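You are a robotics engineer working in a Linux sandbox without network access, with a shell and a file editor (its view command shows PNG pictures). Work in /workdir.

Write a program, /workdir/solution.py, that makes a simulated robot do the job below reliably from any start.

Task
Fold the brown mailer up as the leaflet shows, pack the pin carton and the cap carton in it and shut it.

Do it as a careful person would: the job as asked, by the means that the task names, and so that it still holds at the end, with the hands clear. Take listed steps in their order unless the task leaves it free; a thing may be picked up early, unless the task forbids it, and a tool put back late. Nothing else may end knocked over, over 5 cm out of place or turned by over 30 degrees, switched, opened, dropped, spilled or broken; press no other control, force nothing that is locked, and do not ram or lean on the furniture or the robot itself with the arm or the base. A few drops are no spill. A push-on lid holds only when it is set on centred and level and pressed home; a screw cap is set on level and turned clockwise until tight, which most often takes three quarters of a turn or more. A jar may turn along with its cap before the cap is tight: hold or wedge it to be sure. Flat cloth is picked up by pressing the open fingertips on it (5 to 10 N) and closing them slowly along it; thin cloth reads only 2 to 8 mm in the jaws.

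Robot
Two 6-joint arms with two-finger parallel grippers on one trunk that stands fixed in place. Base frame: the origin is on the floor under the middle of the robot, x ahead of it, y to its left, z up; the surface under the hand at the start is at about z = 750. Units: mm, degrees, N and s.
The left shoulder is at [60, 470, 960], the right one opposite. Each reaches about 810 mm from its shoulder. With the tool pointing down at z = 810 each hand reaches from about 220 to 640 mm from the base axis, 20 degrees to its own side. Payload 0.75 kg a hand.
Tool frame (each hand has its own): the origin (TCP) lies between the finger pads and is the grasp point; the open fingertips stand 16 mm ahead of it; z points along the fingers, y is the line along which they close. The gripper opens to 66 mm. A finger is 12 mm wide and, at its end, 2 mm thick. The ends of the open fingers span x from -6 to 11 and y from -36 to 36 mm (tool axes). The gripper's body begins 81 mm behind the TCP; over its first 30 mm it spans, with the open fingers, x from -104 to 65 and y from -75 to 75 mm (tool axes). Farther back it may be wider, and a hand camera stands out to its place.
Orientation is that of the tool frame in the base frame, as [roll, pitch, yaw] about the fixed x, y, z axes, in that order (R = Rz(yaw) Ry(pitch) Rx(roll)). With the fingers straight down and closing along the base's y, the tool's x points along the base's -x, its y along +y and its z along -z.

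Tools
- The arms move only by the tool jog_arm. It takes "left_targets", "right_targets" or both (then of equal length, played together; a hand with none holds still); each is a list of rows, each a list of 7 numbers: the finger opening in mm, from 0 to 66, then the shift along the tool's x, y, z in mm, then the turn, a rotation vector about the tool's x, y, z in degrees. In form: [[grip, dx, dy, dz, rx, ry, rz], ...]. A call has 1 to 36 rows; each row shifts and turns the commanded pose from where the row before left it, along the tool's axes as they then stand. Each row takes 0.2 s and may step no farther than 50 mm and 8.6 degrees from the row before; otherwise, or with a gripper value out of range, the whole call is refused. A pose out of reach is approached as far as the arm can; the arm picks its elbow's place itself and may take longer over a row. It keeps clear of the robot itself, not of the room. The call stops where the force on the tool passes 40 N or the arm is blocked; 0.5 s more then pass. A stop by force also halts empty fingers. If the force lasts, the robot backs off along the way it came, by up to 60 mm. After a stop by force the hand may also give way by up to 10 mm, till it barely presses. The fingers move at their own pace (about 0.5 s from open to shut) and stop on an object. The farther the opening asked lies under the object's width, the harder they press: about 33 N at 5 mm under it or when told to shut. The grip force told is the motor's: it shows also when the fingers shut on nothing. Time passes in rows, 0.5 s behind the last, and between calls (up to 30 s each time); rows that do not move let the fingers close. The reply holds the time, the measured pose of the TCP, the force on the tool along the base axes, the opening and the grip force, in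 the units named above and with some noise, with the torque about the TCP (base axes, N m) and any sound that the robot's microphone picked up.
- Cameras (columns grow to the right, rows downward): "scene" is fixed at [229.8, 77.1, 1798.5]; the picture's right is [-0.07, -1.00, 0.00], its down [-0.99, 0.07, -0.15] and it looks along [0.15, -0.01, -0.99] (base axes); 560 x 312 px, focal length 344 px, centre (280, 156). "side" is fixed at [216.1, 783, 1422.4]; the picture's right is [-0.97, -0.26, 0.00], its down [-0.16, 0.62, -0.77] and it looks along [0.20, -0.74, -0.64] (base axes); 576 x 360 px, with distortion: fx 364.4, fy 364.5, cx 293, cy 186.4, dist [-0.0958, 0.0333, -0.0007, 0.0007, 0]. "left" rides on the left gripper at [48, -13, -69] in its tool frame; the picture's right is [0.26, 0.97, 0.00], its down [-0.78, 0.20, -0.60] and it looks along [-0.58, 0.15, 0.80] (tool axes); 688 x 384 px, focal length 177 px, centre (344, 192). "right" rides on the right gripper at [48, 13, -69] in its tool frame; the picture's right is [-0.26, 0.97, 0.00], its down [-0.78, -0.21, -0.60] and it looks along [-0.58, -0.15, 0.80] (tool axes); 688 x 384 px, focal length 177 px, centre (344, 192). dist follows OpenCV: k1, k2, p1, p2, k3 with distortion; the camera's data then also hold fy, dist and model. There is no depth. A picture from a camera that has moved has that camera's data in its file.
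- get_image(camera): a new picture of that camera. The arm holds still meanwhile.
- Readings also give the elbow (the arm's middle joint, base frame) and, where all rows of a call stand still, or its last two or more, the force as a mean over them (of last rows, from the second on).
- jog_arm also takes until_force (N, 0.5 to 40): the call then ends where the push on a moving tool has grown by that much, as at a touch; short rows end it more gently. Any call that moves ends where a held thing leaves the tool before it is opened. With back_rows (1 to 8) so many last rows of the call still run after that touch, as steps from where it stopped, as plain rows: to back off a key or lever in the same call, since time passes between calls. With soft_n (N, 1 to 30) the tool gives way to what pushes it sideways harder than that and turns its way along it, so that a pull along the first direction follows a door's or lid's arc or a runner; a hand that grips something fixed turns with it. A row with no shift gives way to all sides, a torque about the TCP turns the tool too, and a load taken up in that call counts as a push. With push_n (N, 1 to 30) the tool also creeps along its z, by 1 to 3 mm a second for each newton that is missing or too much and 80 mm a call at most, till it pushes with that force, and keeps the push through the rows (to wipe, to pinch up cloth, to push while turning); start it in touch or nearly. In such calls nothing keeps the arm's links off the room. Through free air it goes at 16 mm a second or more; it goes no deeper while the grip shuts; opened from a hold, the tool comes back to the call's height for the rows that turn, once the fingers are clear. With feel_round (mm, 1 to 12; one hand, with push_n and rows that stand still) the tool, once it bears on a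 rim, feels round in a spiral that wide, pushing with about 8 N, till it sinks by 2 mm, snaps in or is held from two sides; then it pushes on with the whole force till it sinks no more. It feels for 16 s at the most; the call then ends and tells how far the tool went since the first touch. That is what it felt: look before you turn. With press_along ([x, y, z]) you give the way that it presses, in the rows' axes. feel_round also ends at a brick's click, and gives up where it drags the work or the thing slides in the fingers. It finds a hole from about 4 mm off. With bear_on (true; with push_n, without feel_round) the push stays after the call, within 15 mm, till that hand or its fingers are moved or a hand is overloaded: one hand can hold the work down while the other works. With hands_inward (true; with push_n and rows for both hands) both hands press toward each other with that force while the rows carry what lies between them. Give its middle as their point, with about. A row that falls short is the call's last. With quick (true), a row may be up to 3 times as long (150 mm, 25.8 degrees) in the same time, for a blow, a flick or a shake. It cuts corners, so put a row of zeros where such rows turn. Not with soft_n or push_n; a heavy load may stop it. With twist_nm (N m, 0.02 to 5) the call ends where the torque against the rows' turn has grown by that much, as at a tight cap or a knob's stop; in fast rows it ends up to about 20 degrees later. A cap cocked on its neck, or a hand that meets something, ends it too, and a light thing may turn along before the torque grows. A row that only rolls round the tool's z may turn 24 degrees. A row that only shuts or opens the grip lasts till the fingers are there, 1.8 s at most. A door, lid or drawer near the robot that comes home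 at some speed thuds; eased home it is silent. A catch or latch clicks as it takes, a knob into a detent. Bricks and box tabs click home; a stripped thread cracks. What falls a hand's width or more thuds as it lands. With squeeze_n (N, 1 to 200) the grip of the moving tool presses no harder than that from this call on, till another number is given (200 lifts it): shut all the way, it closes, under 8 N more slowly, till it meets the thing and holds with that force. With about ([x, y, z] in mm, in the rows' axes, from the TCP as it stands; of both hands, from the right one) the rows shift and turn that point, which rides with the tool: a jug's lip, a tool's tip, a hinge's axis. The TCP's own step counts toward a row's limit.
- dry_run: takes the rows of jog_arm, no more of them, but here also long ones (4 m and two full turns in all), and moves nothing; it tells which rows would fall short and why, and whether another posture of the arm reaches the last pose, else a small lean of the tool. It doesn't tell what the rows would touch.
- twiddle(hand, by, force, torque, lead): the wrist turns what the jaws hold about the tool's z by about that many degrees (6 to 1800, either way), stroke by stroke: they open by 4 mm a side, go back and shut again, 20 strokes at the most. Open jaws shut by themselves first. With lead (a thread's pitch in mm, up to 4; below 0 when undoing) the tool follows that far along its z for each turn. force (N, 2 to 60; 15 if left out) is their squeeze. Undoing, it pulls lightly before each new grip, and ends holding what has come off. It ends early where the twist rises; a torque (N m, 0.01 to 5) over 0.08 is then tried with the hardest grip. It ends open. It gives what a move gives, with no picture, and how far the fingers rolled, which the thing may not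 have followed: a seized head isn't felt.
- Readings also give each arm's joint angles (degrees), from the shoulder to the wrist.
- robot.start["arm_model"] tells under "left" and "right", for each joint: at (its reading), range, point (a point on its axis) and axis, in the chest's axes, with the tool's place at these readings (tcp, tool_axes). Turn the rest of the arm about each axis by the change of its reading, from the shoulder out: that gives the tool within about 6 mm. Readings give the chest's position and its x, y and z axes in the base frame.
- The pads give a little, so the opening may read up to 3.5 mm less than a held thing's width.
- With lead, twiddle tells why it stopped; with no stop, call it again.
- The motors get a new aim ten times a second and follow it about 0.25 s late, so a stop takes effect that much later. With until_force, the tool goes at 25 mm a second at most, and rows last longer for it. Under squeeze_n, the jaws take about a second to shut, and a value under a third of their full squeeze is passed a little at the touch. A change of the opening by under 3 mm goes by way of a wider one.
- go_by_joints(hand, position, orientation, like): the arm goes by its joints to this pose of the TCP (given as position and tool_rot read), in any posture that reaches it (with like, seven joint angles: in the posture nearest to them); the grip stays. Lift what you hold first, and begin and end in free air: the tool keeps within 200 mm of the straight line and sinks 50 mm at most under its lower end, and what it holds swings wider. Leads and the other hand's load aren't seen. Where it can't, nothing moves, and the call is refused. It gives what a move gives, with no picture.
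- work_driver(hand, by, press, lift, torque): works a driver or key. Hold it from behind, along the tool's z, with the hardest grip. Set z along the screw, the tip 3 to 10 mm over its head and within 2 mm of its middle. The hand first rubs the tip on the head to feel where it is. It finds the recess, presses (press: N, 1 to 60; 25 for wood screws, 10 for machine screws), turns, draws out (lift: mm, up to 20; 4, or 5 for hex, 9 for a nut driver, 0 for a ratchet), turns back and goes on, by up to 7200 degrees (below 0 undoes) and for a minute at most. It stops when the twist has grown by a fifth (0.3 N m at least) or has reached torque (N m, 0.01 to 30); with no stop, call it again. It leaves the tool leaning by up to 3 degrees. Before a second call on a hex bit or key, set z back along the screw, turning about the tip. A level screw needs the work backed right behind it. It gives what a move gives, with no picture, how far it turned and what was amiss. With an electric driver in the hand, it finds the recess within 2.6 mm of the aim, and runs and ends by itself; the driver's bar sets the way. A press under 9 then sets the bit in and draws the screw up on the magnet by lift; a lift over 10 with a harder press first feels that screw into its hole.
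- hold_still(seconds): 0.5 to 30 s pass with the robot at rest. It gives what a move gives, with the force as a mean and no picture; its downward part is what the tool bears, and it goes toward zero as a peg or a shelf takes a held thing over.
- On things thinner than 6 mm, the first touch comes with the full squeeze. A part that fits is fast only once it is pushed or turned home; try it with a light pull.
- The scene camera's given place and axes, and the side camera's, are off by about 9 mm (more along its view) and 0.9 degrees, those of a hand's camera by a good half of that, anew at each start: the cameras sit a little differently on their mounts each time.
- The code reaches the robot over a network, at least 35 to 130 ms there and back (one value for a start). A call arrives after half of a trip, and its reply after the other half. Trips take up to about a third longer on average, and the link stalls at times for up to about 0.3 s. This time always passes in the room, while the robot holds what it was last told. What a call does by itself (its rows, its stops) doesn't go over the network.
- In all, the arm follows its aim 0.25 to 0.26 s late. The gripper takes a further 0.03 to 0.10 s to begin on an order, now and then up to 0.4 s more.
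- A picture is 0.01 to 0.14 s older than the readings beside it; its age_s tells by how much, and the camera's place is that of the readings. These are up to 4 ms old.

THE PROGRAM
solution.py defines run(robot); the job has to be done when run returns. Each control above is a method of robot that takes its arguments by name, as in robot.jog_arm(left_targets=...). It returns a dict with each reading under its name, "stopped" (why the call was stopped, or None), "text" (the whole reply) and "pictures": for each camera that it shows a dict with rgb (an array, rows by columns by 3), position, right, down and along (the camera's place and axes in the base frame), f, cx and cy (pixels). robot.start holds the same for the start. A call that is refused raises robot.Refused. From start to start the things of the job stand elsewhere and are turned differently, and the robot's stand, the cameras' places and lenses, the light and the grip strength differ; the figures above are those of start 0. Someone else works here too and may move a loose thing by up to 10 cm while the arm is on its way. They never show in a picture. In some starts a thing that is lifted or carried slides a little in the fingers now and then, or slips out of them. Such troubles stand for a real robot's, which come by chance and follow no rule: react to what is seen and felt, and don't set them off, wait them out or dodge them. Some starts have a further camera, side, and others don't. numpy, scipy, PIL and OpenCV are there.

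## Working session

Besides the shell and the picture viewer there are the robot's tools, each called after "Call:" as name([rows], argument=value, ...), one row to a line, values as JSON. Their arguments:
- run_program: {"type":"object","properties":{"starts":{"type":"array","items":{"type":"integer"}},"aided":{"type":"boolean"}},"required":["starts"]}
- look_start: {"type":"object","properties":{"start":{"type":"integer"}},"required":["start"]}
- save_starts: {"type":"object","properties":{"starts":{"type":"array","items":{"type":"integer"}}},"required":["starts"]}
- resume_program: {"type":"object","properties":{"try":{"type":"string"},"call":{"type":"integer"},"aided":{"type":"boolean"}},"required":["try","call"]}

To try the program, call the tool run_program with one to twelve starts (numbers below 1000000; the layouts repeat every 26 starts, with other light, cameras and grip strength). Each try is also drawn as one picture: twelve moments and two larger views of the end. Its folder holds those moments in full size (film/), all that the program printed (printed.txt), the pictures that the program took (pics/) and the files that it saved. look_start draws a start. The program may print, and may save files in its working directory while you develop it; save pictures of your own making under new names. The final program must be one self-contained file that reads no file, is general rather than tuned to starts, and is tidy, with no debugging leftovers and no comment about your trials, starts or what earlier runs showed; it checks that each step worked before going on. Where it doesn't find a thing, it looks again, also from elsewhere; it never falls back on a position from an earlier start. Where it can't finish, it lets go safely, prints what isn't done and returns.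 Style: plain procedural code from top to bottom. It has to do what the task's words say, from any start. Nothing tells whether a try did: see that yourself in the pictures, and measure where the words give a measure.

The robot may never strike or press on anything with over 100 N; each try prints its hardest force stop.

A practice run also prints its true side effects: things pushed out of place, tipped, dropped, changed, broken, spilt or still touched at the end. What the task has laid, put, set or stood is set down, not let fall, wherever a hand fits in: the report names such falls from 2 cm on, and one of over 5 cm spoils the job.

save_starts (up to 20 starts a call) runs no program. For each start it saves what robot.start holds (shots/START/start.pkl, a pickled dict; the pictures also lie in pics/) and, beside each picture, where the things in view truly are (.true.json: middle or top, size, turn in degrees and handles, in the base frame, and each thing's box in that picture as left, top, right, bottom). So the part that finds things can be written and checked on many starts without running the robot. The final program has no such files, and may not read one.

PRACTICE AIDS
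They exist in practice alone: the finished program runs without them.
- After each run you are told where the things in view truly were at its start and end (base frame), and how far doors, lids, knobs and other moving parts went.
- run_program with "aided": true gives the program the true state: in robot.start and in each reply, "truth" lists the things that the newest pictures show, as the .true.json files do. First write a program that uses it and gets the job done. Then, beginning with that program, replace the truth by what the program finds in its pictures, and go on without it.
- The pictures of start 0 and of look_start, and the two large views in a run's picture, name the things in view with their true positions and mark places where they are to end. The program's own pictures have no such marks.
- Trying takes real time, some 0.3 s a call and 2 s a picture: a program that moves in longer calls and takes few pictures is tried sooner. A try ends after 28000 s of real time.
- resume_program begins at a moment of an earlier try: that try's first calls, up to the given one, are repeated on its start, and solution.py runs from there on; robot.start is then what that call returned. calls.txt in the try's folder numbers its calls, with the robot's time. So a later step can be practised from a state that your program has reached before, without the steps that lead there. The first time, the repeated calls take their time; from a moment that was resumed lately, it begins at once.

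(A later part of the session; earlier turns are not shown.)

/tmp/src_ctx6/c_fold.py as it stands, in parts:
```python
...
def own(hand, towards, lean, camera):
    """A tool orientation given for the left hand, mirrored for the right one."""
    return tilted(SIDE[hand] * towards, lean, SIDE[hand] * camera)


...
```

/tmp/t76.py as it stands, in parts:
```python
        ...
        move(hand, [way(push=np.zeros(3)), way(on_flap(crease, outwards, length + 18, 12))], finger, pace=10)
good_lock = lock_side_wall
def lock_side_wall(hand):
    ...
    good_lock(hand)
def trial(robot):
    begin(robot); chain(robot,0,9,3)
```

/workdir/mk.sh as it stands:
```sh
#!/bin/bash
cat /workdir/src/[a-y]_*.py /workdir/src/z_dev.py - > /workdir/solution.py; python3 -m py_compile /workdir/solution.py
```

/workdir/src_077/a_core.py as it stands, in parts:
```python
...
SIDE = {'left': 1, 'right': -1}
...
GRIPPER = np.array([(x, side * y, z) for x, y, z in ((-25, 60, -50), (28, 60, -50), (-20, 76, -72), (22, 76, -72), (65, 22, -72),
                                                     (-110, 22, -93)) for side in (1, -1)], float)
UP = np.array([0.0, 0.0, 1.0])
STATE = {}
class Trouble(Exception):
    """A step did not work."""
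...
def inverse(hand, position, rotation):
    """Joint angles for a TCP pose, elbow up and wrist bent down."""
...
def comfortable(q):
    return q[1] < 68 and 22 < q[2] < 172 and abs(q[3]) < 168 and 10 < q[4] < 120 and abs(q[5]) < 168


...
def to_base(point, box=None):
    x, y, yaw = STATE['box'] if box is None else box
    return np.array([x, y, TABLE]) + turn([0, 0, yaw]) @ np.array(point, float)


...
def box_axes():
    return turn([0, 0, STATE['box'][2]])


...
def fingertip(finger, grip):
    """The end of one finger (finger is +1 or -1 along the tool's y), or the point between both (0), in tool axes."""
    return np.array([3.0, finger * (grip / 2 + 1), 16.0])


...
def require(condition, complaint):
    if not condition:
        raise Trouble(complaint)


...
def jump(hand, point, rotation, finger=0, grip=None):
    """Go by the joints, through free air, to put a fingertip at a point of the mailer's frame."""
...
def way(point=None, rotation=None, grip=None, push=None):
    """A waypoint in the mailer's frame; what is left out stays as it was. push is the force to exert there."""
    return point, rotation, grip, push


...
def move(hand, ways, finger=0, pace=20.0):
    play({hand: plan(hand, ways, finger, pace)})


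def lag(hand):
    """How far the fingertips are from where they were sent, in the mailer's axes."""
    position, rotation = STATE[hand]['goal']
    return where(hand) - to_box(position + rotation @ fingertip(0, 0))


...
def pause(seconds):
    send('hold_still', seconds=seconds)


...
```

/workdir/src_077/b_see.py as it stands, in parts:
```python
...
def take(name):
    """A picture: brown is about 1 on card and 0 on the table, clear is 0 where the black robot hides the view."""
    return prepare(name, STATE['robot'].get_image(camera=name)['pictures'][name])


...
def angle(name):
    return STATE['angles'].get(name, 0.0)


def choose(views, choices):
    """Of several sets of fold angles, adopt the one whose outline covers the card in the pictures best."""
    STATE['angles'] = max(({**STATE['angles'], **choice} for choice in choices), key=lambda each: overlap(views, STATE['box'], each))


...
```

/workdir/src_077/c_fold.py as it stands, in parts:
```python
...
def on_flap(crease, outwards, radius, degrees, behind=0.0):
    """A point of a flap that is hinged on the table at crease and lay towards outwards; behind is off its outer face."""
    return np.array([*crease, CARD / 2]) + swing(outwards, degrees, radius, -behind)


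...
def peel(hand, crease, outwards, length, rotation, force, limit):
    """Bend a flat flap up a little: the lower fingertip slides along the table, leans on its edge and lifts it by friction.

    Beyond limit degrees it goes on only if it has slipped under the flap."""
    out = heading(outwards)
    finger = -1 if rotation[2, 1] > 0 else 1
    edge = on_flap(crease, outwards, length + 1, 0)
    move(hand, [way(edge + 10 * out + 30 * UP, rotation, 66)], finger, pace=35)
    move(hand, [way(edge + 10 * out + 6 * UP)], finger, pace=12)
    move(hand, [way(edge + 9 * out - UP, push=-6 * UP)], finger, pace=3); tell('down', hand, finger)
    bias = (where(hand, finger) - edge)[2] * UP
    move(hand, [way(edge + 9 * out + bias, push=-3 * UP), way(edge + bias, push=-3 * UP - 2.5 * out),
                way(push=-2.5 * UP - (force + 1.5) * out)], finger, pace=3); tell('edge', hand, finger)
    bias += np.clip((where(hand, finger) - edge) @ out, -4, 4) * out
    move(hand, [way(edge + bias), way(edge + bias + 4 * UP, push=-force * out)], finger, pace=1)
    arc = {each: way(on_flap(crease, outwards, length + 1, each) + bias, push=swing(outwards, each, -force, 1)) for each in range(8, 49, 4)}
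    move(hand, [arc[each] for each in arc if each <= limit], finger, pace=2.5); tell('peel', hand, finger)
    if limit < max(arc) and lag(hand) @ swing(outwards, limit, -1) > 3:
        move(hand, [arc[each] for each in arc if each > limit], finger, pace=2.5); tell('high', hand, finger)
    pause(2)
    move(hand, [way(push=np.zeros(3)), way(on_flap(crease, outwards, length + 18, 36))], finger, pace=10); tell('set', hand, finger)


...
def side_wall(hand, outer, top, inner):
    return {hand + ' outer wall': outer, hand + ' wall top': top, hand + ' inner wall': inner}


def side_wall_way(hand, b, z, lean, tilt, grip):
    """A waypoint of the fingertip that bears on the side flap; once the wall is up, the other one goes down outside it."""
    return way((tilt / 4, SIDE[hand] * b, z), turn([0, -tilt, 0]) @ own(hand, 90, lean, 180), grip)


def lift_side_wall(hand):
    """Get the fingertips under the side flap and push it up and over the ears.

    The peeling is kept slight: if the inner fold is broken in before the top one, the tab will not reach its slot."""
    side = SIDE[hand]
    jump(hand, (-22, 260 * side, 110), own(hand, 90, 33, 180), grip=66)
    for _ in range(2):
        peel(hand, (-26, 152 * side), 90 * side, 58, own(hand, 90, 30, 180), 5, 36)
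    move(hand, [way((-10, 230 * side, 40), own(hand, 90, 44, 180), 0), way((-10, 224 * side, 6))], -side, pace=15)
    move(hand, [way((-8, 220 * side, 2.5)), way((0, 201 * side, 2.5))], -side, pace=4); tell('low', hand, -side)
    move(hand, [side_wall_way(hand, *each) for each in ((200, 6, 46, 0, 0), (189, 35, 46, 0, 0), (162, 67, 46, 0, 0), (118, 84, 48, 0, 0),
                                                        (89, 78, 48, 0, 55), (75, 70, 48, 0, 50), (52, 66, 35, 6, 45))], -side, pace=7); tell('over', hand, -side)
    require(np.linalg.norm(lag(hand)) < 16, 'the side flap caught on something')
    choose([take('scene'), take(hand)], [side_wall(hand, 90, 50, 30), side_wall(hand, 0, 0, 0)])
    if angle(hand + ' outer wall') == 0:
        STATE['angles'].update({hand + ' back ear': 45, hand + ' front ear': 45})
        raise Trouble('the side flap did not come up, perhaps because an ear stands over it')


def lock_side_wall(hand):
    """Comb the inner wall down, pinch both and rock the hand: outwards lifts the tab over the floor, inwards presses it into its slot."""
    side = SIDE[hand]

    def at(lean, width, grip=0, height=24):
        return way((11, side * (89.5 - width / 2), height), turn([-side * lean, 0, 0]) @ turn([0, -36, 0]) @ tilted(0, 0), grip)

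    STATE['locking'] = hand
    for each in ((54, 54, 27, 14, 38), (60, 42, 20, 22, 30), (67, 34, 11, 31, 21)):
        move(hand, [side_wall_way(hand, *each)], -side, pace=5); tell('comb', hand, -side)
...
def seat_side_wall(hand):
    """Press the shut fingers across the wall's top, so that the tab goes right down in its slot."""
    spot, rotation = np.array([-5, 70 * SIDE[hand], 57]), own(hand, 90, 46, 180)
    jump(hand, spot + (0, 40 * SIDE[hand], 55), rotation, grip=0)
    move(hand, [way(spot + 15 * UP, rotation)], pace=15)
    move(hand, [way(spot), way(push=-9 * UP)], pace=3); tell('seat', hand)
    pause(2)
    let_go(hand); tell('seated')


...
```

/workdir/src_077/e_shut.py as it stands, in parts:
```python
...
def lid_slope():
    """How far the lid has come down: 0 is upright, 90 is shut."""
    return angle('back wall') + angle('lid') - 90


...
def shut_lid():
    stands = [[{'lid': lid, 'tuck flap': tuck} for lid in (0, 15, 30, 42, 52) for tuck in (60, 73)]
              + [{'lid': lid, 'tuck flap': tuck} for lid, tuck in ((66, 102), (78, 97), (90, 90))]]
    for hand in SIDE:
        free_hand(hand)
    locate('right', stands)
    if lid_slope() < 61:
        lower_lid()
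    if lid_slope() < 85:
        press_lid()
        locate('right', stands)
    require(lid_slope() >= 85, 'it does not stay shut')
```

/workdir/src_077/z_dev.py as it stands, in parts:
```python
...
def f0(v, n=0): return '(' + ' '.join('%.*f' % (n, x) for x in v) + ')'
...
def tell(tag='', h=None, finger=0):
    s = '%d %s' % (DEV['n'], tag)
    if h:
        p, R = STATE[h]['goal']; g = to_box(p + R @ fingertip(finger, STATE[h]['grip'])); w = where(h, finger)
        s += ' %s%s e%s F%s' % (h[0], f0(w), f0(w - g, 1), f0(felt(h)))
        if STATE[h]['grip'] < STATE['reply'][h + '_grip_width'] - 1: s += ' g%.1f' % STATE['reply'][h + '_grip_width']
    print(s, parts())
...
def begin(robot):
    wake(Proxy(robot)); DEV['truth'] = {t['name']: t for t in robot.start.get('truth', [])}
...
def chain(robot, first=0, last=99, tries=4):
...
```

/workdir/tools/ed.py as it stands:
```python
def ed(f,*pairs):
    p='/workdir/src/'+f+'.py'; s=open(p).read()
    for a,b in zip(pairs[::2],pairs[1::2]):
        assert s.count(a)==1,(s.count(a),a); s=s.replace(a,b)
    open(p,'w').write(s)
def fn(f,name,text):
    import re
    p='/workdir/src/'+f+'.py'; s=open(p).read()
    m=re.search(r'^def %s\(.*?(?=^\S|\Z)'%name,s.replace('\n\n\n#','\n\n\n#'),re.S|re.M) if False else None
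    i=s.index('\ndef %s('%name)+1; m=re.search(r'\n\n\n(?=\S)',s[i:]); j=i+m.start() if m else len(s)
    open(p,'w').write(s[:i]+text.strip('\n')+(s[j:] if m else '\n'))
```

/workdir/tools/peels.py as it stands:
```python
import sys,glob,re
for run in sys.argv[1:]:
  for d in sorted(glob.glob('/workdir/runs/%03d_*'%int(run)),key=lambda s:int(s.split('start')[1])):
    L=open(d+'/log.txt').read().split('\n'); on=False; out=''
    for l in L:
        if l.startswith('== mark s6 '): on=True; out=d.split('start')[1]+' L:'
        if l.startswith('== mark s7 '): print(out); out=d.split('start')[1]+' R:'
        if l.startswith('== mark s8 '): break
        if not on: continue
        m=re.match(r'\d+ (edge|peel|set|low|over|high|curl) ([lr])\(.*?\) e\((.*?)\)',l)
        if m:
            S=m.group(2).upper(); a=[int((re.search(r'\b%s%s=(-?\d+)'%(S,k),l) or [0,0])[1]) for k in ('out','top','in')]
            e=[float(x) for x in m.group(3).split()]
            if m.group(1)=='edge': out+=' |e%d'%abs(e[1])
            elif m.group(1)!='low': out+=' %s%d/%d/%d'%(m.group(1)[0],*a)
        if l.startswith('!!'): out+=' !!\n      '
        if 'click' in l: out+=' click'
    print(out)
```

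```bash
cd /workdir && python3 tools/peels.py 77 72 71; W=170 ./lg 77.52 7 8 'L\w*|tuck|lid|Rw|Rbe|Rfe' | head -40
```

```text
48 L: !!
       |e2 p14/9/8 h17/11/10 s3/0/0 |e6 p16/7/7 h20/9/8 s5/0/0 o90/69/10 click
48 R: |e1 p0/14/22 s0/0/8 |e13 p13/8/15 h14/11/19 s0/0/8 o90/50/36 click
49 L: |e4 p14/9/8 h18/10/9 s4/0/0 |e12 p16/7/6 h20/8/8 s6/0/0 o90/68/9 click
49 R: |e2 p0/15/21 s0/0/6 |e13 p13/8/14 h15/11/18 s0/0/7 o89/49/36 click
52 L: !!
       |e4 p13/9/8 h16/12/11 s2/0/0 |e6 p14/7/6 h18/10/8 s4/0/0 o90/66/11 click
52 R: |e3 p0/14/20 s0/0/7 |e7 p11/8/15 h15/11/17 s0/0/6 o77/8/100 !!
       click |e16 p51/35/80 h51/35/80 s51/35/80 |e16 p51/35/80 h51/35/80 s51/35/80 o77/35/80 !!
       click |e16 p51/35/80 h51/35/80 s51/35/80 |e16 p51/35/80 h51/35/80 s51/35/80 o78/35/80 !!
       click |e15 p51/35/80 h51/35/80 s51/35/80 |e15 p51/35/80 h51/35/80 s51/35/80 o75/35/80 !!
       click |e14 p51/36/80 h51/36/80 s51/35/80 |e15 p51/35/80 h51/35/80 s51/35/80 o78/35/80 !!
       click |e13 p51/36/80 h51/36/80 s51/36/80 |e13 p51/36/80 h51/36/80 s51/36/80 o78/36/80 !!
       click
55 L: |e4 p14/9/8 h17/10/9 s2/0/0 |e10 p16/7/6 h19/9/8 s5/0/0 o90/69/9 click
55 R: |e3 p0/14/20 s0/0/6 |e13 p12/8/14 h15/11/16 s0/0/6 o90/49/29 click
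56 L: |e4 p15/10/9 h19/10/9 s4/0/0 |e15 p18/7/6 h21/9/8 s6/0/0 o89/71/11 click
56 R: |e1 p14/9/8 h18/11/10 s4/0/0 |e11 p18/7/6 h22/9/8 s6/0/0 o90/68/10 click
61 L: |e11 p15/9/8 h18/11/10 s4/0/0 |e14 p17/7/6 h18/10/9 s5/0/0 o90/67/12 click
61 R: |e12 p15/10/9 h16/12/11 s3/0/0 |e14 p18/7/6 h19/10/9 s5/0/0 o90/70/10 click
62 L: |e2 p15/11/10 h18/12/11 s4/0/0 |e15 p19/8/7 h22/9/8 s7/0/0 o90/71/11 click
62 R: |e4 p0/15/21 s0/2/7 |e13 p11/10/15 h14/12/17 s0/2/7 o90/60/21 click
64 L: |e3 p14/10/9 h18/12/11 s3/0/0 |e12 p17/8/7 h18/10/10 s5/0/0 o88/73/13 click
64 R: |e1 p0/15/21 s0/0/7 |e10 p12/8/15 h15/10/17 s0/0/7 o89/50/40 click
65 L: |e2 p13/9/8 h17/10/9 s3/0/0 |e9 p16/7/7 h18/11/10 s4/0/0 o89/69/15 click
65 R: |e1 p0/16/20 s0/2/6 |e12 p12/10/14 h14/13/17 s0/3/7 o90/62/20 click
66 L: |e1 p15/9/8 h18/10/10 s4/0/0 |e13 p18/7/6 h21/9/8 s6/0/0 o90/69/9 click
66 R: |e1 p15/10/9 h19/10/10 s4/0/0 |e14 p20/7/6 h22/8/8 s7/0/0 o90/69/10 click
69 L: |e4 p16/9/8 h16/12/12 s2/0/0 |e10 p16/8/7 h18/11/10 s4/0/0 o89/74/15 click
69 R: |e1 p14/9/8 h16/12/11 s2/0/0 |e13 p17/8/7 h21/9/8 s6/0/0 o90/74/9 click
70 L: |e2 p14/10/9 h19/10/9 s4/0/0 |e12 p18/7/6 h19/10/9 s5/0/0 o90/70/12 click
70 R: |e3 p13/9/8 h17/10/10 s2/0/0 |e6 p15/7/6 h18/9/8 s4/0/0 o90/68/11 click
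24 L: |e5 p0/0/0 s0/0/0 |e6 p0/0/1 s0/0/1 o0/6/6 !!
       |e12 p12/17/16 s0/8/8 |e14 p11/17/16 s0/8/8 o90/57/21 click
24 R: |e2 p19/10/9 s5/0/0 |e14 p22/8/8 s7/0/0 o90/70/11 click
25 L: |e11 p18/11/10 s4/0/0 |e13 p19/11/10 s5/0/0 o90/67/12 click
25 R: |e9 p17/12/11 s3/0/0 |e14 p19/10/9 s5/0/0 o90/68/11 click
27 L: |e4 p18/11/10 s3/0/0 |e11 p19/10/9 s5/0/0 o90/73/12 click
27 R: |e3 p19/10/9 s4/0/0 |e13 p20/9/8 s6/0/0 o90/72/9 click
29 L: |e3 p18/11/10 s3/0/0 |e9 p18/10/10 s5/0/0 o90/71/11 click
29 R: |e2 p0/10/44 s0/0/20 |e15 p11/7/32 s0/0/21 o88/10/78 !!
       click |e14 p51/35/77 s51/35/77 |e15 p51/35/77 s51/35/77 o76/35/78 !!
       click |e14 p51/36/77 s51/36/77 |e15 p51/36/77 s51/36/77 o78/36/78 !!
       click |e14 p51/36/77 s51/36/77 |e13 p51/36/77 s51/36/77 o76/36/78 !!
       click |e14 p51/36/77 s51/36/77 |e11 p51/36/77 s51/36/77 o79/36/78 !!
       click |e11 p51/36/77 s51/36/77 |e12 p51/36/77 s51/36/77 o79/36/78 !!
       click
31 L: |e0 p19/10/9 s5/0/0 |e12 p22/8/7 s7/0/0 o90/74/9 click
31 R: |e2 p18/10/10 s4/0/0 |e12 p21/8/7 s6/0/0 o90/72/10 click
33 L: |e4 p0/0/0 s0/0/0 |e5 p0/0/0 s0/0/0 o0/9/6 !!
       |e15 p10/21/15 s0/12/8 |e14 p10/21/14 s0/12/8 o90/61/18 click
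33 R: |e14 p21/9/8 s6/0/0 |e14 p22/8/7 s7/0/0 o90/67/10 click
36 L: |e2 p19/10/9 s5/0/0 |e13 p21/8/7 s7/0/0 o89/72/11 click
36 R: |e2 p0/12/38 s0/0/17 |e14 p11/8/29 s0/0/18 o89/49/37 click
38 L: |e2 p17/11/10 s3/0/0 |e5 p18/11/10 s4/0/0 o90/71/13 click
38 R: |e1 p0/12/34 s0/0/15 |e14 p12/8/27 s0/0/16 o88/62/34 click
39 L: |e3 p18/10/9 s4/0/0 |e12 p18/11/10 s4/0/0 o90/67/13 click
39 R: |e0 p20/10/9 s5/0/0 |e14 p23/8/7 s8/0/0 o90/72/10 click
40 L: |e1 p18/11/10 s4/0/0 |e5 p17/13/12 s4/0/0 o90/68/16 click
40 R: |e3 p18/12/11 s3/0/0 |e7 p20/9/8 s6/0/0 o90/68/10 click
43 L: |e0 p17/11/10 s2/0/0 |e1 p19/10/9 s4/0/0 o90/70/14 click
43 R: |e3 p18/11/10 s3/0/0 |e7 p20/9/8 s5/0/0 o90/73/9 click
46 L: |e4 p19/10/9 s4/0/0 |e14 p21/8/7 s6/0/0 o90/69/9 click
46 R: |e1 p0/12/37 s0/0/16 |e16 p11/8/29 s0/0/18 o90/49/36 click
0 L: |e1 p18/10/10 s4/0/0 |e11 p19/10/10 s5/0/0 o90/72/11 click
0 R: |e2 p14/10/22 s0/0/10 |e15 p14/9/22 s0/0/10 o90/50/35 click
2 L: |e9 p16/12/12 s2/0/0 |e12 p20/9/8 s6/0/0 o90/73/12 click
2 R: |e1 p0/12/40 s0/0/18 |e16 p12/7/30 s0/0/19 o90/47/39 click
4 L: |e3 p18/11/10 s4/0/0 |e8 p21/9/8 s6/0/0 o90/69/9 click
4 R: |e2 p12/9/27 s0/0/14 |e15 p12/8/26 s0/0/14 o90/53/32 click
6 L: |e2 p20/11/10 s5/0/0 |e14 p24/8/7 s8/0/0 o90/68/9 click
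6 R: |e2 p0/14/36 s0/0/15 |e14 p11/7/27 s0/0/16 o89/54/35 click
8 L: |e2 p18/10/9 s3/0/0 |e11 p19/9/8 s5/0/0 o90/68/10 click
8 R: |e2 p17/10/10 s2/0/0 |e12 p17/11/11 s3/0/0 o90/65/18 click
9 L: |e3 p17/11/10 s3/0/0 |e7 p19/9/8 s5/0/0 o90/67/12 click
9 R: |e0 p18/11/10 s4/0/0 |e5 p17/12/12 s4/0/0 o90/68/12 click
11 L: |e9 p19/10/9 s4/0/0 |e13 p19/9/8 s5/0/0 o90/71/13 click
11 R: |e1 p0/0/0 s0/0/0 |e2 p18/10/12 s3/0/3 o90/66/17 click
15 L: |e2 p18/11/10 s4/0/0 |e7 p19/10/9 s5/0/0 o89/73/13 click
15 R: |e1 p0/15/32 s0/2/13 |e13 p10/11/24 s0/3/14 o88/64/28 click
16 L: |e4 p19/10/9 s4/0/0 |e12 p20/9/8 s6/0/0 o90/69/9 click
16 R: |e1 p18/10/9 s4/0/0 |e12 p19/10/9 s5/0/0 o90/75/10 click
19 L: |e11 p23/9/8 s7/0/0 |e12 p24/8/7 s8/0/0 o90/73/9 click
19 R: |e9 p17/12/12 s2/0/0 |e12 p18/12/11 s5/0/0 o90/66/14 click
21 L: |e3 p18/11/10 s3/0/0 |e11 p18/10/10 s4/0/0 o89/68/16 click
21 R: |e1 p0/12/38 s0/0/17 |e16 p12/7/28 s0/0/18 o90/52/36 click
23 L: |e10 p20/10/9 s5/0/0 |e12 p21/8/7 s6/0/0 o90/67/9 click
23 R: |e4 p17/12/11 s2/0/0 |e14 p20/10/9 s5/0/0 o90/68/10 click
313 LOC s (375.7 1.0 2.8) sh0.96 {b=86 f=86} [-2 -1 2 y0] b=87 f=89
315 LOC s (375.7 1.0 2.8) sh0.97 {b=87 f=85} [-2 -1 2 y0] b=87 f=89
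318 pinch front wall l(-54 24 26) e(-1.3 -1.7 2.1) F(0 -2 -2) g2.1 [-4 -3 5 y0 t2] b=87 f=89
319 press l(-55 25 25) e(-1.4 -0.5 1.1) F(1 -2 16) g2.1 [-4 -1 5 y0 t4] b=87 f=89
323 LOC s+r (374.9 -0.9 2.7) sh0.81 {b=86 f=89} [-3 1 2 y0] b=87 f=89
327 down r(-26 -222 -0) e(-0.4 -2.1 -0.7) F(-1 -1 6) [-3 1 2 y0] b=87 f=89
328 edge r(-29 -208 -0) e(-3.2 3.0 0.3) F(-0 -10 0) [-3 3 2 y-1] b=87 f=89
330 peel r(-28 -198 33) e(-2.4 -1.2 -1.3) F(-3 -10 5) [-3 3 1 y0] Rin=20 Rtop=14 b=87 f=89
332 set r(-26 -215 46) e(0.2 -1.1 -0.2) F(-1 0 -0) [-3 4 2 y0] Rin=7 b=87 f=89
335 down r(-25 -224 -0) e(0.6 -3.6 -0.6) F(0 0 3) [-3 4 2 y0] Rin=7 b=87 f=89
336 edge r(-31 -204 0) e(-5.4 7.3 0.6) F(-1 -10 1) [-3 4 2 y0] Rin=6 b=87 f=89
338 peel r(-35 -188 33) e(-9.4 8.0 -1.8) F(0 -1 -2) [-3 4 2 y-1] Rin=15 Rout=11 Rtop=8 b=87 f=89
339 high r(-34 -181 42) e(-7.8 6.9 -1.7) F(-0 -1 -2) [-3 4 2 y-1] Rin=17 Rout=15 Rtop=11 b=87 f=89
341 set r(-24 -214 47) e(1.8 -0.4 0.7) F(1 0 1) [-3 4 2 y-1] Rin=6 b=87 f=89
343 low r(-1 -208 0) e(-1.5 -6.8 -2.1) F(-4 -3 -0) [-2 4 2 y0] Rin=6 b=87 f=89
344 over r(1 -54 65) e(-0.6 -2.1 -1.2) F(-3 -1 1) [-1 5 1 y0] Rin=100 Rout=77 Rtop=8 f=89
347 comb r(4 -54 55) e(0.1 -0.0 0.8) F(0 -1 -0) [-1 5 1 y0] Rin=112 Rout=83 Rtop=9 f=89
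348 comb r(6 -58 44) e(1.0 1.9 1.8) F(-1 1 2) [-1 5 1 y0] Rin=132 Rout=88 Rtop=8 f=89
349 comb r(7 -63 39) e(-0.3 3.7 5.2) F(-0 0 6) [-2 5 1 y0] Rin=140 Rout=90 Rtop=13 f=89
351 pinch r(10 -76 27) e(-1.5 1.9 3.1) F(-4 -4 6) g15.9 [-2 5 1 y0] Rin=130 Rout=90 Rtop=36 b=87 f=89
352 out r(10 -78 27) e(-1.3 5.1 3.5) F(-3 0 5) g11.1 [-2 5 1 y0] Rin=126 Rout=90 Rtop=48 f=89
353 in r(9 -80 26) e(-1.6 4.6 2.3) F(-1 1 1) g9.3 [-2 5 1 y0] Rin=120 Rout=90 Rtop=60 f=89
354 out r(10 -78 26) e(-1.3 4.7 1.8) F(0 3 2) g11.5 [-2 5 2 y0] Rin=122 Rout=90 Rtop=55 f=89
355 in r(9 -80 25) e(-1.8 4.1 1.4) F(0 0 -1) g10.2 [-1 4 2 y0] Rin=118 Rout=90 Rtop=62 f=89
356 out r(10 -78 25) e(-1.4 5.2 1.2) F(-0 2 2) g12.7 [-1 4 2 y0] Rin=123 Rout=90 Rtop=52 f=89
357 in r(9 -81 24) e(-1.9 3.1 -0.2) F(-2 -2 -0) g11.6 [-2 4 2 y0] Rin=118 Rout=90 Rtop=62 f=89
358 out r(9 -78 24) e(-1.6 4.9 -0.4) F(-0 2 3) g12.6 [-1 4 2 y0] Rin=123 Rout=90 Rtop=53 f=89
359 in r(9 -82 23) e(-1.8 2.3 -1.3) F(-1 -0 -0) g13.1 [-1 4 2 y0] Rin=118 Rout=90 Rtop=62 f=89
360 locked r(-13 -153 127) e(2.1 -2.7 -2.5) F(0 2 -0) [-2 4 2 y-1] Rin=80 Rout=52 Rtop=35 b=87 f=89
363 LOC s+r (376.6 -1.5 2.2) sh0.79 {b=87 f=90 Rin=40 Rout=55 Rtop=35} [-3 5 2 y0] Rin=80 b=87 f=89
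!! roll the right side wall over: its tab did not click home
363  [-3 5 2 y0] Rin=80 b=87 f=89
370 LOC s (374.1 -0.4 1.6) sh0.91 {b=87 f=86} [-2 3 1 y0] Rtop=35
372 LOC s (374.0 -0.4 1.6) sh0.91 {b=87 f=85} [-2 3 1 y0] Rin=80 b=87 f=89
375 pinch front wall l(-52 26 24) e(0.9 1.0 -0.2) F(-1 -1 -1) g2.1 [-3 4 4 y0 t2] Rin=80 b=87 f=89
376 press l(-54 27 24) e(-0.9 1.3 -0.4) F(1 -4 15) g2.1 [-3 4 6 y0 t5] Rin=80 b=87 f=89
380 LOC s+r (374.0 -1.3 1.8) sh0.77 {b=87 f=90 Rin=40 Rout=55 Rtop=35} [-3 4 2 y0] Rin=80 b=87 f=89
384 down r(-25 -222 -0) e(1.1 -1.9 -0.5) F(1 -2 9) [-3 4 2 y0] Rin=80 Rout=51 Rtop=35 b=87 f=89
385 edge r(-39 -195 0) e(-13.0 16.1 0.7) F(-2 -0 1) [-3 4 2 y0] Rin=80 Rout=51 Rtop=35 b=87 f=89
387 peel r(-35 -185 34) e(-9.2 11.2 -0.1) F(0 -0 -0) [-3 4 2 y0] Rin=80 Rout=51 Rtop=35 b=87 f=89
```

```bash
cd /workdir && W=200 ./lg 77.65 12 13 'L(be|fe|out|top|in)|R(be|fe|out|top|in)' | grep -E "LOC|!!|end|^[0-9]+ 90" | head -30; cat tools/lib.py | head -60; for d in runs/077_* runs/072_* runs/071_*; do grep "LOC s+r" $d/log.txt | tail -1 | grep -oE "\{.*\}|lid=[0-9]+ | b=[0-9]+ " | sed -E 's/ ?[LR](be|fe|out|top|in|w)=-?[0-9]+//g' | tr '\n' ' '; echo; done
```

```text
429 LOC s+r (392.2 -1.2 0.7) sh0.90 {b=91 f=88 Lw=88 Rw=90 tuck=68} [-3 3 1 y0] Llidw=91 Rlidw=91 b=90 f=89 tuck=70
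432 LOC s (391.2 -0.9 0.6) sh0.97 {b=90 f=87 tuck=68} [-2 3 1 y0] Llidw=91 Rlidw=91 b=90 f=89 tuck=70
436 LOC s+r (392.3 -1.1 0.6) sh0.87 {b=91 f=87 Lw=87 Rw=90 tuck=68} [-3 3 1 y0] Llidw=91 b=90 f=89
454 90 r(-15 -17 59) e(2.2 -2.6 -2.0) F(-0 -2 3) [0 4 1 y1] Llidw=91 Rlidw=91 b=91 f=86 lid=91 tuck=88
457 end [0 4 1 y1] Llidw=91 Rlidw=91 b=91 f=86 lid=91 tuck=88
460 LOC s+r (394.1 -0.5 1.7) sh0.93 {b=90 f=87 Lw=87 lid=83 Rw=90 tuck=91} [-2 4 1 y0] Llidw=91 Rlidw=91 b=91 f=86 lid=91 tuck=88
!! shut the lid: it does not stay shut
466 LOC s+r (394.2 -0.3 1.8) sh0.94 {b=90 f=87 Lw=87 lid=83 Rw=90 tuck=90} [-2 3 1 y0] Llidw=91 Rlidw=91 b=91 f=86 lid=91 tuck=88
469 90 r(-20 -15 59) e(-3.9 -0.8 -2.0) F(-2 -3 2) [-2 3 1 y0] Llidw=91 Rlidw=91 b=91 f=86 lid=91 tuck=88
472 end [-2 3 1 y0] Llidw=91 Rlidw=91 b=91 f=86 lid=91 tuck=88
475 LOC s+r (394.2 -0.2 1.8) sh0.93 {b=90 f=87 Lw=87 lid=83 Rw=90 tuck=90} [-2 3 1 y0] Llidw=91 Rlidw=91 b=91 f=86 lid=91 tuck=88
!! shut the lid: it does not stay shut
481 LOC s+r (394.2 -0.3 1.6) sh0.94 {b=90 f=87 Lw=87 lid=83 Rw=90 tuck=90} [-2 3 1 y0] Llidw=91 Rlidw=91 b=91 f=86 lid=91 tuck=88
484 90 r(-20 -15 59) e(-3.5 -1.2 -2.2) F(-3 -6 2) [-2 3 1 y0] Llidw=91 Rlidw=91 b=91 f=86 lid=91 tuck=88
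487 end [-2 3 1 y0] Llidw=91 Rlidw=91 b=91 f=86 lid=91 tuck=88
490 LOC s+r (394.2 -0.3 1.7) sh0.93 {b=90 f=87 Lw=87 lid=84 Rw=90 tuck=90} [-2 3 1 y0] Llidw=91 Rlidw=91 b=91 f=86 lid=91 tuck=88
!! shut the lid: it does not stay shut
496 LOC s+r (394.2 -0.3 1.9) sh0.92 {b=90 f=87 Lw=87 lid=83 Rw=90 tuck=90} [-2 3 1 y0] Llidw=91 Rlidw=91 b=91 f=86 lid=91 tuck=88
499 90 r(-19 -16 59) e(-2.8 -1.8 -2.2) F(-3 -3 4) [-2 3 1 y0] Llidw=91 Rlidw=91 b=91 f=86 lid=92 tuck=88
502 end [-2 3 1 y0] Llidw=91 Rlidw=91 b=91 f=86 lid=92 tuck=88
505 LOC s+r (394.4 -0.1 1.7) sh0.94 {b=90 f=87 Lw=87 lid=89 Rw=90 tuck=86} [-2 3 1 y0] Llidw=91 Rlidw=91 b=91 f=86 lid=92 tuck=88
import glob,pickle,sys
exec(''.join(open(f).read() for f in sorted(glob.glob('/workdir/src/[a-z]_*.py'))))
def loadlog(run): return pickle.load(open(rundir(run)+'/log.pkl','rb'))
def loadpic(run,n):
    r,st=pickle.load(open(glob.glob(rundir(run)+'/p%d_*.pkl'%n)[0],'rb')); STATE.clear(); STATE.update(st); name=list(r['pictures'])[0]
    DEV['truth']={t['name']:t for t in r.get('truth',[])}
    return prepare(name,r['pictures'][name])
_t=open('/workdir/tools/clear.py').read().split('\n',2)[2]; exec(_t[:_t.index('def check(')])
from scipy.spatial import cKDTree
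def replay(run,first,last,ang=None,pic=None):
    """distances hand-hand and hand-card at the logged (measured) poses"""
    pics=sorted(int(f.split('/p')[-1].split('_')[0]) for f in glob.glob(rundir(run)+'/p*_*.pkl'))
    for n,k,h,r in loadlog(run):
        if not first<=n<=last: continue
        nx=[p for p in pics if p>n]
        st=pickle.load(open(glob.glob(rundir(run)+'/p%d_*.pkl'%(pic or (nx[0] if nx else pics[-1])))[0],'rb'))[1]
        STATE.update(st); STATE.update(h); STATE['reply']=r
        B={}
        for hand in SIDE:
            p,R,J,_=forward(hand,true_joints(hand)); B[hand]={k:v@R.T+p for k,v in body(opening(hand)).items()}
            ball=np.vstack([np.eye(3),-np.eye(3)])*35; B[hand]['arm']=(np.linspace(J[3],J[2],8)[:,None]+ball).reshape(-1,3)
        d=sorted((cKDTree(Q).query(P)[0].min(),a,b) for a,P in B['left'].items() for b,Q in B['right'].items())
        s='%d hh '%n+' '.join('%s/%s %d'%(a,b,x) for x,a,b in d[:3] if x<30)
        angles={**STATE['angles'],**{t['name'][13:].replace('lid wing','wing'):t['now'] for t in r.get('truth',[]) if 'now' in t}}
        poses=panel_poses(ang or angles)
        for hand in SIDE:
            hits=[]
            for k,P in B[hand].items():
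                if k[0]=='t': continue
                P=(P-[*STATE['box'][:2],TABLE])@box_axes()
                for nm,o in OUTLINES.items():
                    x=plate_dist((P-poses[nm][1])@poses[nm][0],o).min()
                    if x<6: hits.append('%s/%s %d'%(k,nm.replace('left ','L').replace('right ','R'),x))
            s+=' | %s %s F%s '%(hand[0],f0(where(hand)),f0(felt(hand)))+', '.join(hits)
        print(s)
{b=92 f=88 lid=92 tuck=90}  b=91  lid=91  
{b=92 f=86 lid=90 tuck=86}  b=91  lid=91  
{b=87 f=89 lid=4}  b=87  
{b=92 f=87 lid=89 tuck=86}  b=91  lid=91  
{b=92 f=87 lid=90 tuck=87}  b=91  lid=91  
{b=92 f=87 lid=91 tuck=90}  b=91  lid=91  
{b=91 f=86 lid=90 tuck=86}  b=91  lid=91  
{b=92 f=85 lid=92 tuck=90}  b=91  lid=91  
{b=90 f=87 lid=89 tuck=86}  b=91  lid=92  
{b=91 f=86 lid=91 tuck=90}  b=91  lid=91  
{b=91 f=88 lid=88 tuck=88}  b=91  lid=91  
{b=90 f=89 lid=87 tuck=90}  b=91  lid=91  
{b=92 f=86 lid=89 tuck=86}  b=91  lid=91  
{b=91 f=84 lid=92 tuck=90}  b=91  lid=91  
{b=91 f=89 lid=87 tuck=85}  b=91  lid=92  
{b=89 f=90}  b=88  
{b=92 f=86 lid=89 tuck=86}  b=91  lid=92  
{b=92 f=87 lid=92 tuck=90}  b=91  lid=91  
{b=91 f=87 lid=92 tuck=90}  b=91  lid=91  
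{b=92 f=86 lid=89 tuck=87}  b=91  lid=91  
{b=90 f=88 lid=85 tuck=88}  b=91  lid=91  
{b=91 f=86 lid=85 tuck=89}  b=91  lid=91  
{b=89 f=87 lid=86 tuck=87}  b=91  lid=91  
{b=91 f=87 lid=90 tuck=86}  b=91  lid=91  
{b=92 f=87 lid=89 tuck=87}  b=91  lid=91  
{b=91 f=83 lid=90 tuck=85}  b=91  lid=91  
{b=91 f=86 lid=90 tuck=84}  b=91  lid=91  
{b=91 f=85 lid=89 tuck=86}  b=91  lid=91  
{b=90 f=88 lid=89 tuck=85}  b=91  lid=91  
{b=91 f=90 lid=84 tuck=87}  b=91  lid=91  
{b=94 f=82 lid=91 tuck=90}  b=91  lid=91  
{b=91 f=88 lid=93 tuck=90}  b=91  lid=91  
{b=92 f=85 lid=89 tuck=87}  b=91  lid=91  
{b=92 f=86 lid=90 tuck=86}  b=91  lid=91  
{b=89 f=88 lid=88 tuck=86}  b=91  lid=91  
{b=92 f=87 lid=92 tuck=90}  b=91  lid=91  
```

```bash
cd /workdir && cat > /tmp/e1.py <<'E'
exec(open('/workdir/tools/ed.py').read())
fn('c_fold','lift_side_wall','''def lift_side_wall(hand):
    """Peel the side flap off the table and scoop it up on one flat finger, until it has a fold at its foot.

    A steep finger would buckle the flap's inner fold instead, and the tab would then not reach its slot."""
    side = SIDE[hand]
    jump(hand, (-22, 260 * side, 110), own(hand, 90, 33, 180), grip=66)
    for _ in range(2):
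        peel(hand, (-26, 152 * side), 90 * side, 58, own(hand, 90, 30, 180), 5, 36)
    move(hand, [way((-12, 232 * side, 34), own(hand, 90, 56, 180)), way((-12, 226 * side, 7))], side, pace=15)
    move(hand, [way((-12, 221 * side, 2.5)), way((-8, 199 * side, 2.5))], side, pace=4); tell('low', hand, side)
    move(hand, [way(on_flap((-6, 88.2 * side), 90 * side, np.interp(each, [14, 46], [111, 100]), each))
                for each in range(6, 63, 8)], side, pace=6); tell('curl', hand, side)
    pause(2)
    move(hand, [way((-8, 175 * side, 92)), way((-10, 235 * side, 85))], side, pace=12); tell('set', hand, side)


def push_side_wall(hand):
    """Push the lifted side flap up and over the ears with the shut fingers."""
    side = SIDE[hand]
    move(hand, [way((-10, 245 * side, 75), own(hand, 90, 48, 180), 0), way((-5, 222 * side, 22))], -side, pace=15)
    move(hand, [side_wall_way(hand, *each) for each in ((184, 24, 48, 0, 0), (165, 48, 48, 0, 0), (142, 68, 48, 0, 0), (116, 79, 48, 0, 0),
                                                        (89, 78, 48, 0, 55), (75, 70, 48, 0, 50), (52, 66, 35, 6, 45))], -side, pace=7); tell('over', hand, -side)
    require(np.linalg.norm(lag(hand)) < 16, 'the side flap caught on something')
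    choose([take('scene'), take(hand)], [side_wall(hand, 90, 50, 30), side_wall(hand, 0, 0, 0)])
    if angle(hand + ' outer wall') == 0:
        STATE['angles'].update({hand + ' back ear': 45, hand + ' front ear': 45})
        raise Trouble('the side flap did not come up, perhaps because an ear stands over it')
''')
ed('c_fold',"        lift_side_wall(hand)\n","        lift_side_wall(hand)\n        push_side_wall(hand)\n")
ed('c_fold',"way(edge + 9 * out - UP, push=-6 * UP)","way(edge + 9 * out - UP, push=-5 * UP)")
ed('c_fold',"""    move(hand, [way(edge + 9 * out + bias, push=-3 * UP), way(edge + bias, push=-3 * UP - 2.5 * out),
                way(push=-2.5 * UP - (force + 1.5) * out)], finger, pace=3)""","""    move(hand, [way(edge + 9 * out + bias, push=-3 * UP), way(edge + bias, push=-3 * UP - 2.5 * out),
                way(push=-2.5 * UP - (force + 1.5) * out)], finger, pace=1.5)""")
ed('c_fold',"way(push=-9 * UP)], pace=3); tell('seat'","way(push=-12 * UP)], pace=3); tell('seat'")
ed('e_shut',"require(lid_slope() >= 85, 'it does not stay shut')","require(lid_slope() > 81, 'it does not stay shut')")
E
python3 /tmp/e1.py; grep -n "def push_side_wall" -B3 -A3 src/c_fold.py; W=200 ./lg 77.48 6 7 'L\w*|tuck|lid|Rw|Rbe|Rfe' | head -14 | cut -c1-200
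cat > /tmp/chk.py <<'E'
exec(open('/workdir/tools/lib.py').read())
for hand in SIDE:
  side=SIDE[hand]
  for box in ([378,0,0],[366,14,4],[366,-14,-4],[390,14,-4],[390,-14,4]):
    STATE['box']=np.array(box,float); o=[]
    for p in ((-12,232,34),(-12,221,2.5),(-8,199,2.5),(-6,175,50),(-6,135,90),(-10,235,85)):
        R=box_axes()@own(hand,90,56,180); pos=to_base((p[0],p[1]*side,p[2]))-R@fingertip(side,66); q=inverse(hand,pos,R)
        c=pos+GRIPPER@R.T
        o.append(f0(q)+' z%d'%(c[:,2].min()-750)+('' if comfortable(q) else 'BAD'))
    print(hand,box,*o[1:5])
  print(own(hand,90,56,180)@fingertip(side,66), own(hand,90,56,180)@fingertip(-side,66))
E
python3 /tmp/chk.py
```

```text
381-    move(hand, [way((-8, 175 * side, 92)), way((-10, 235 * side, 85))], side, pace=12); tell('set', hand, side)
382-
383-
384:def push_side_wall(hand):
385-    """Push the lifted side flap up and over the ears with the shut fingers."""
386-    side = SIDE[hand]
387-    move(hand, [way((-10, 245 * side, 75), own(hand, 90, 48, 180), 0), way((-5, 222 * side, 22))], -side, pace=15)
203 LOC s+l (383.8 -1.6 -0.1) sh0.97 {b=77 f=89} [2 2 2 y0] b=78 f=89
205 behind l(74 65 45) e(-1.8 -1.1 -2.5) F(-1 0 0) [2 2 2 y0] b=78 f=89
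206 prop l(53 65 52) e(-0.4 -0.6 -0.1) F(5 -1 -1) [2 2 2 y0] b=93 f=90
208 back l(80 200 96) e(-0.1 -0.3 -2.5) F(4 -1 -1) [1 2 2 y1] b=89 f=89
212 down l(-28 222 -1) e(-2.2 2.3 -1.2) F(-4 5 11) [1 2 2 y1] b=89 f=89
!! roll the left side wall over: stopped in row 8 (left hand): the force on the tool passed its limit at 40 N (the readings are from after the stop); the commanded pose is now the measured one
213  [1 2 1 y1] b=88 f=89
222 LOC s (382.9 -1.5 1.5) sh0.98 {b=87 f=89} [2 1 1 y0] 
224 LOC s (382.7 -1.7 1.4) sh0.92 {b=88 f=89} [2 2 1 y1] b=88 f=83
227 pinch front wall r(-52 -27 25) e(1.2 -1.9 0.4) F(-1 0 1) g1.7 [3 2 2 y0] b=87 f=86
228 press r(-53 -27 24) e(0.6 -1.9 -0.3) F(1 3 15) g1.8 [3 2 2 y0] b=87 f=85
232 LOC s+l (384.5 -1.2 0.8) sh0.94 {b=86 f=89} [2 1 2 y0] b=87 f=89
234 behind l(74 65 48) e(-0.5 -0.5 -0.2) F(-4 1 1) [2 1 2 y0] b=87 f=89
235 prop l(53 66 53) e(-0.4 0.1 0.7) F(-0 1 -0) [2 1 2 y0] b=93 f=90
left [378, 0, 0] (-16 33 126 -91 53 64) z16 (-20 33 124 -93 51 62) z16 (-23 26 122 -89 50 51) z64 (-29 21 118 -86 47 39) z104
left [366, 14, 4] (-16 30 135 -99 52 71) z16 (-20 31 132 -101 51 69) z16 (-24 22 131 -97 48 57) z64 (-30 17 126 -93 44 44) z104
left [366, -14, -4] (-18 34 122 -87 54 61) z16 (-21 35 120 -88 52 59) z16 (-25 28 119 -85 51 48) z64 (-30 23 115 -82 49 37) z104
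left [390, 14, -4] (-12 35 118 -80 56 58) z16 (-16 36 116 -82 55 56) z16 (-19 29 116 -80 54 47) z64 (-25 24 113 -78 52 36) z104
left [390, -14, 4] (-20 32 128 -99 50 66) z16 (-23 33 125 -101 49 64) z16 (-26 25 123 -95 46 51) z64 (-32 22 118 -91 42 38) z104
[ -3.    5.7 -37.1] [ -3.  -32.3  19.2]
right [378, 0, 0] (16 33 126 91 53 -64) z16 (20 33 124 93 51 -62) z16 (23 26 122 89 50 -51) z64 (29 21 118 86 47 -39) z104
right [366, 14, 4] (18 34 122 87 54 -61) z16 (21 35 120 88 52 -59) z16 (25 28 119 85 51 -48) z64 (30 23 115 82 49 -37) z104
right [366, -14, -4] (16 30 135 99 52 -71) z16 (20 31 132 101 51 -69) z16 (24 22 131 97 48 -57) z64 (30 17 126 93 44 -44) z104
right [390, 14, -4] (20 32 128 99 50 -66) z16 (23 33 125 101 49 -64) z16 (26 25 123 95 46 -51) z64 (32 22 118 91 42 -38) z104
right [390, -14, 4] (12 35 118 80 56 -58) z16 (16 36 116 82 55 -56) z16 (19 29 116 80 54 -47) z64 (25 24 113 78 52 -36) z104
[ -3.   -5.7 -37.1] [-3.  32.3 19.2]
```

```bash
cd /workdir && python3 - <<'E'
t=open('/tmp/t76.py').read()
t=t[:t.index('good_lock = ')]+"def trial(robot):\n    begin(robot); chain(robot,0,9,3)\n"
open('/tmp/t78.py','w').write(t)
E
./mk.sh < /tmp/t78.py
```

```text
(no output)
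```

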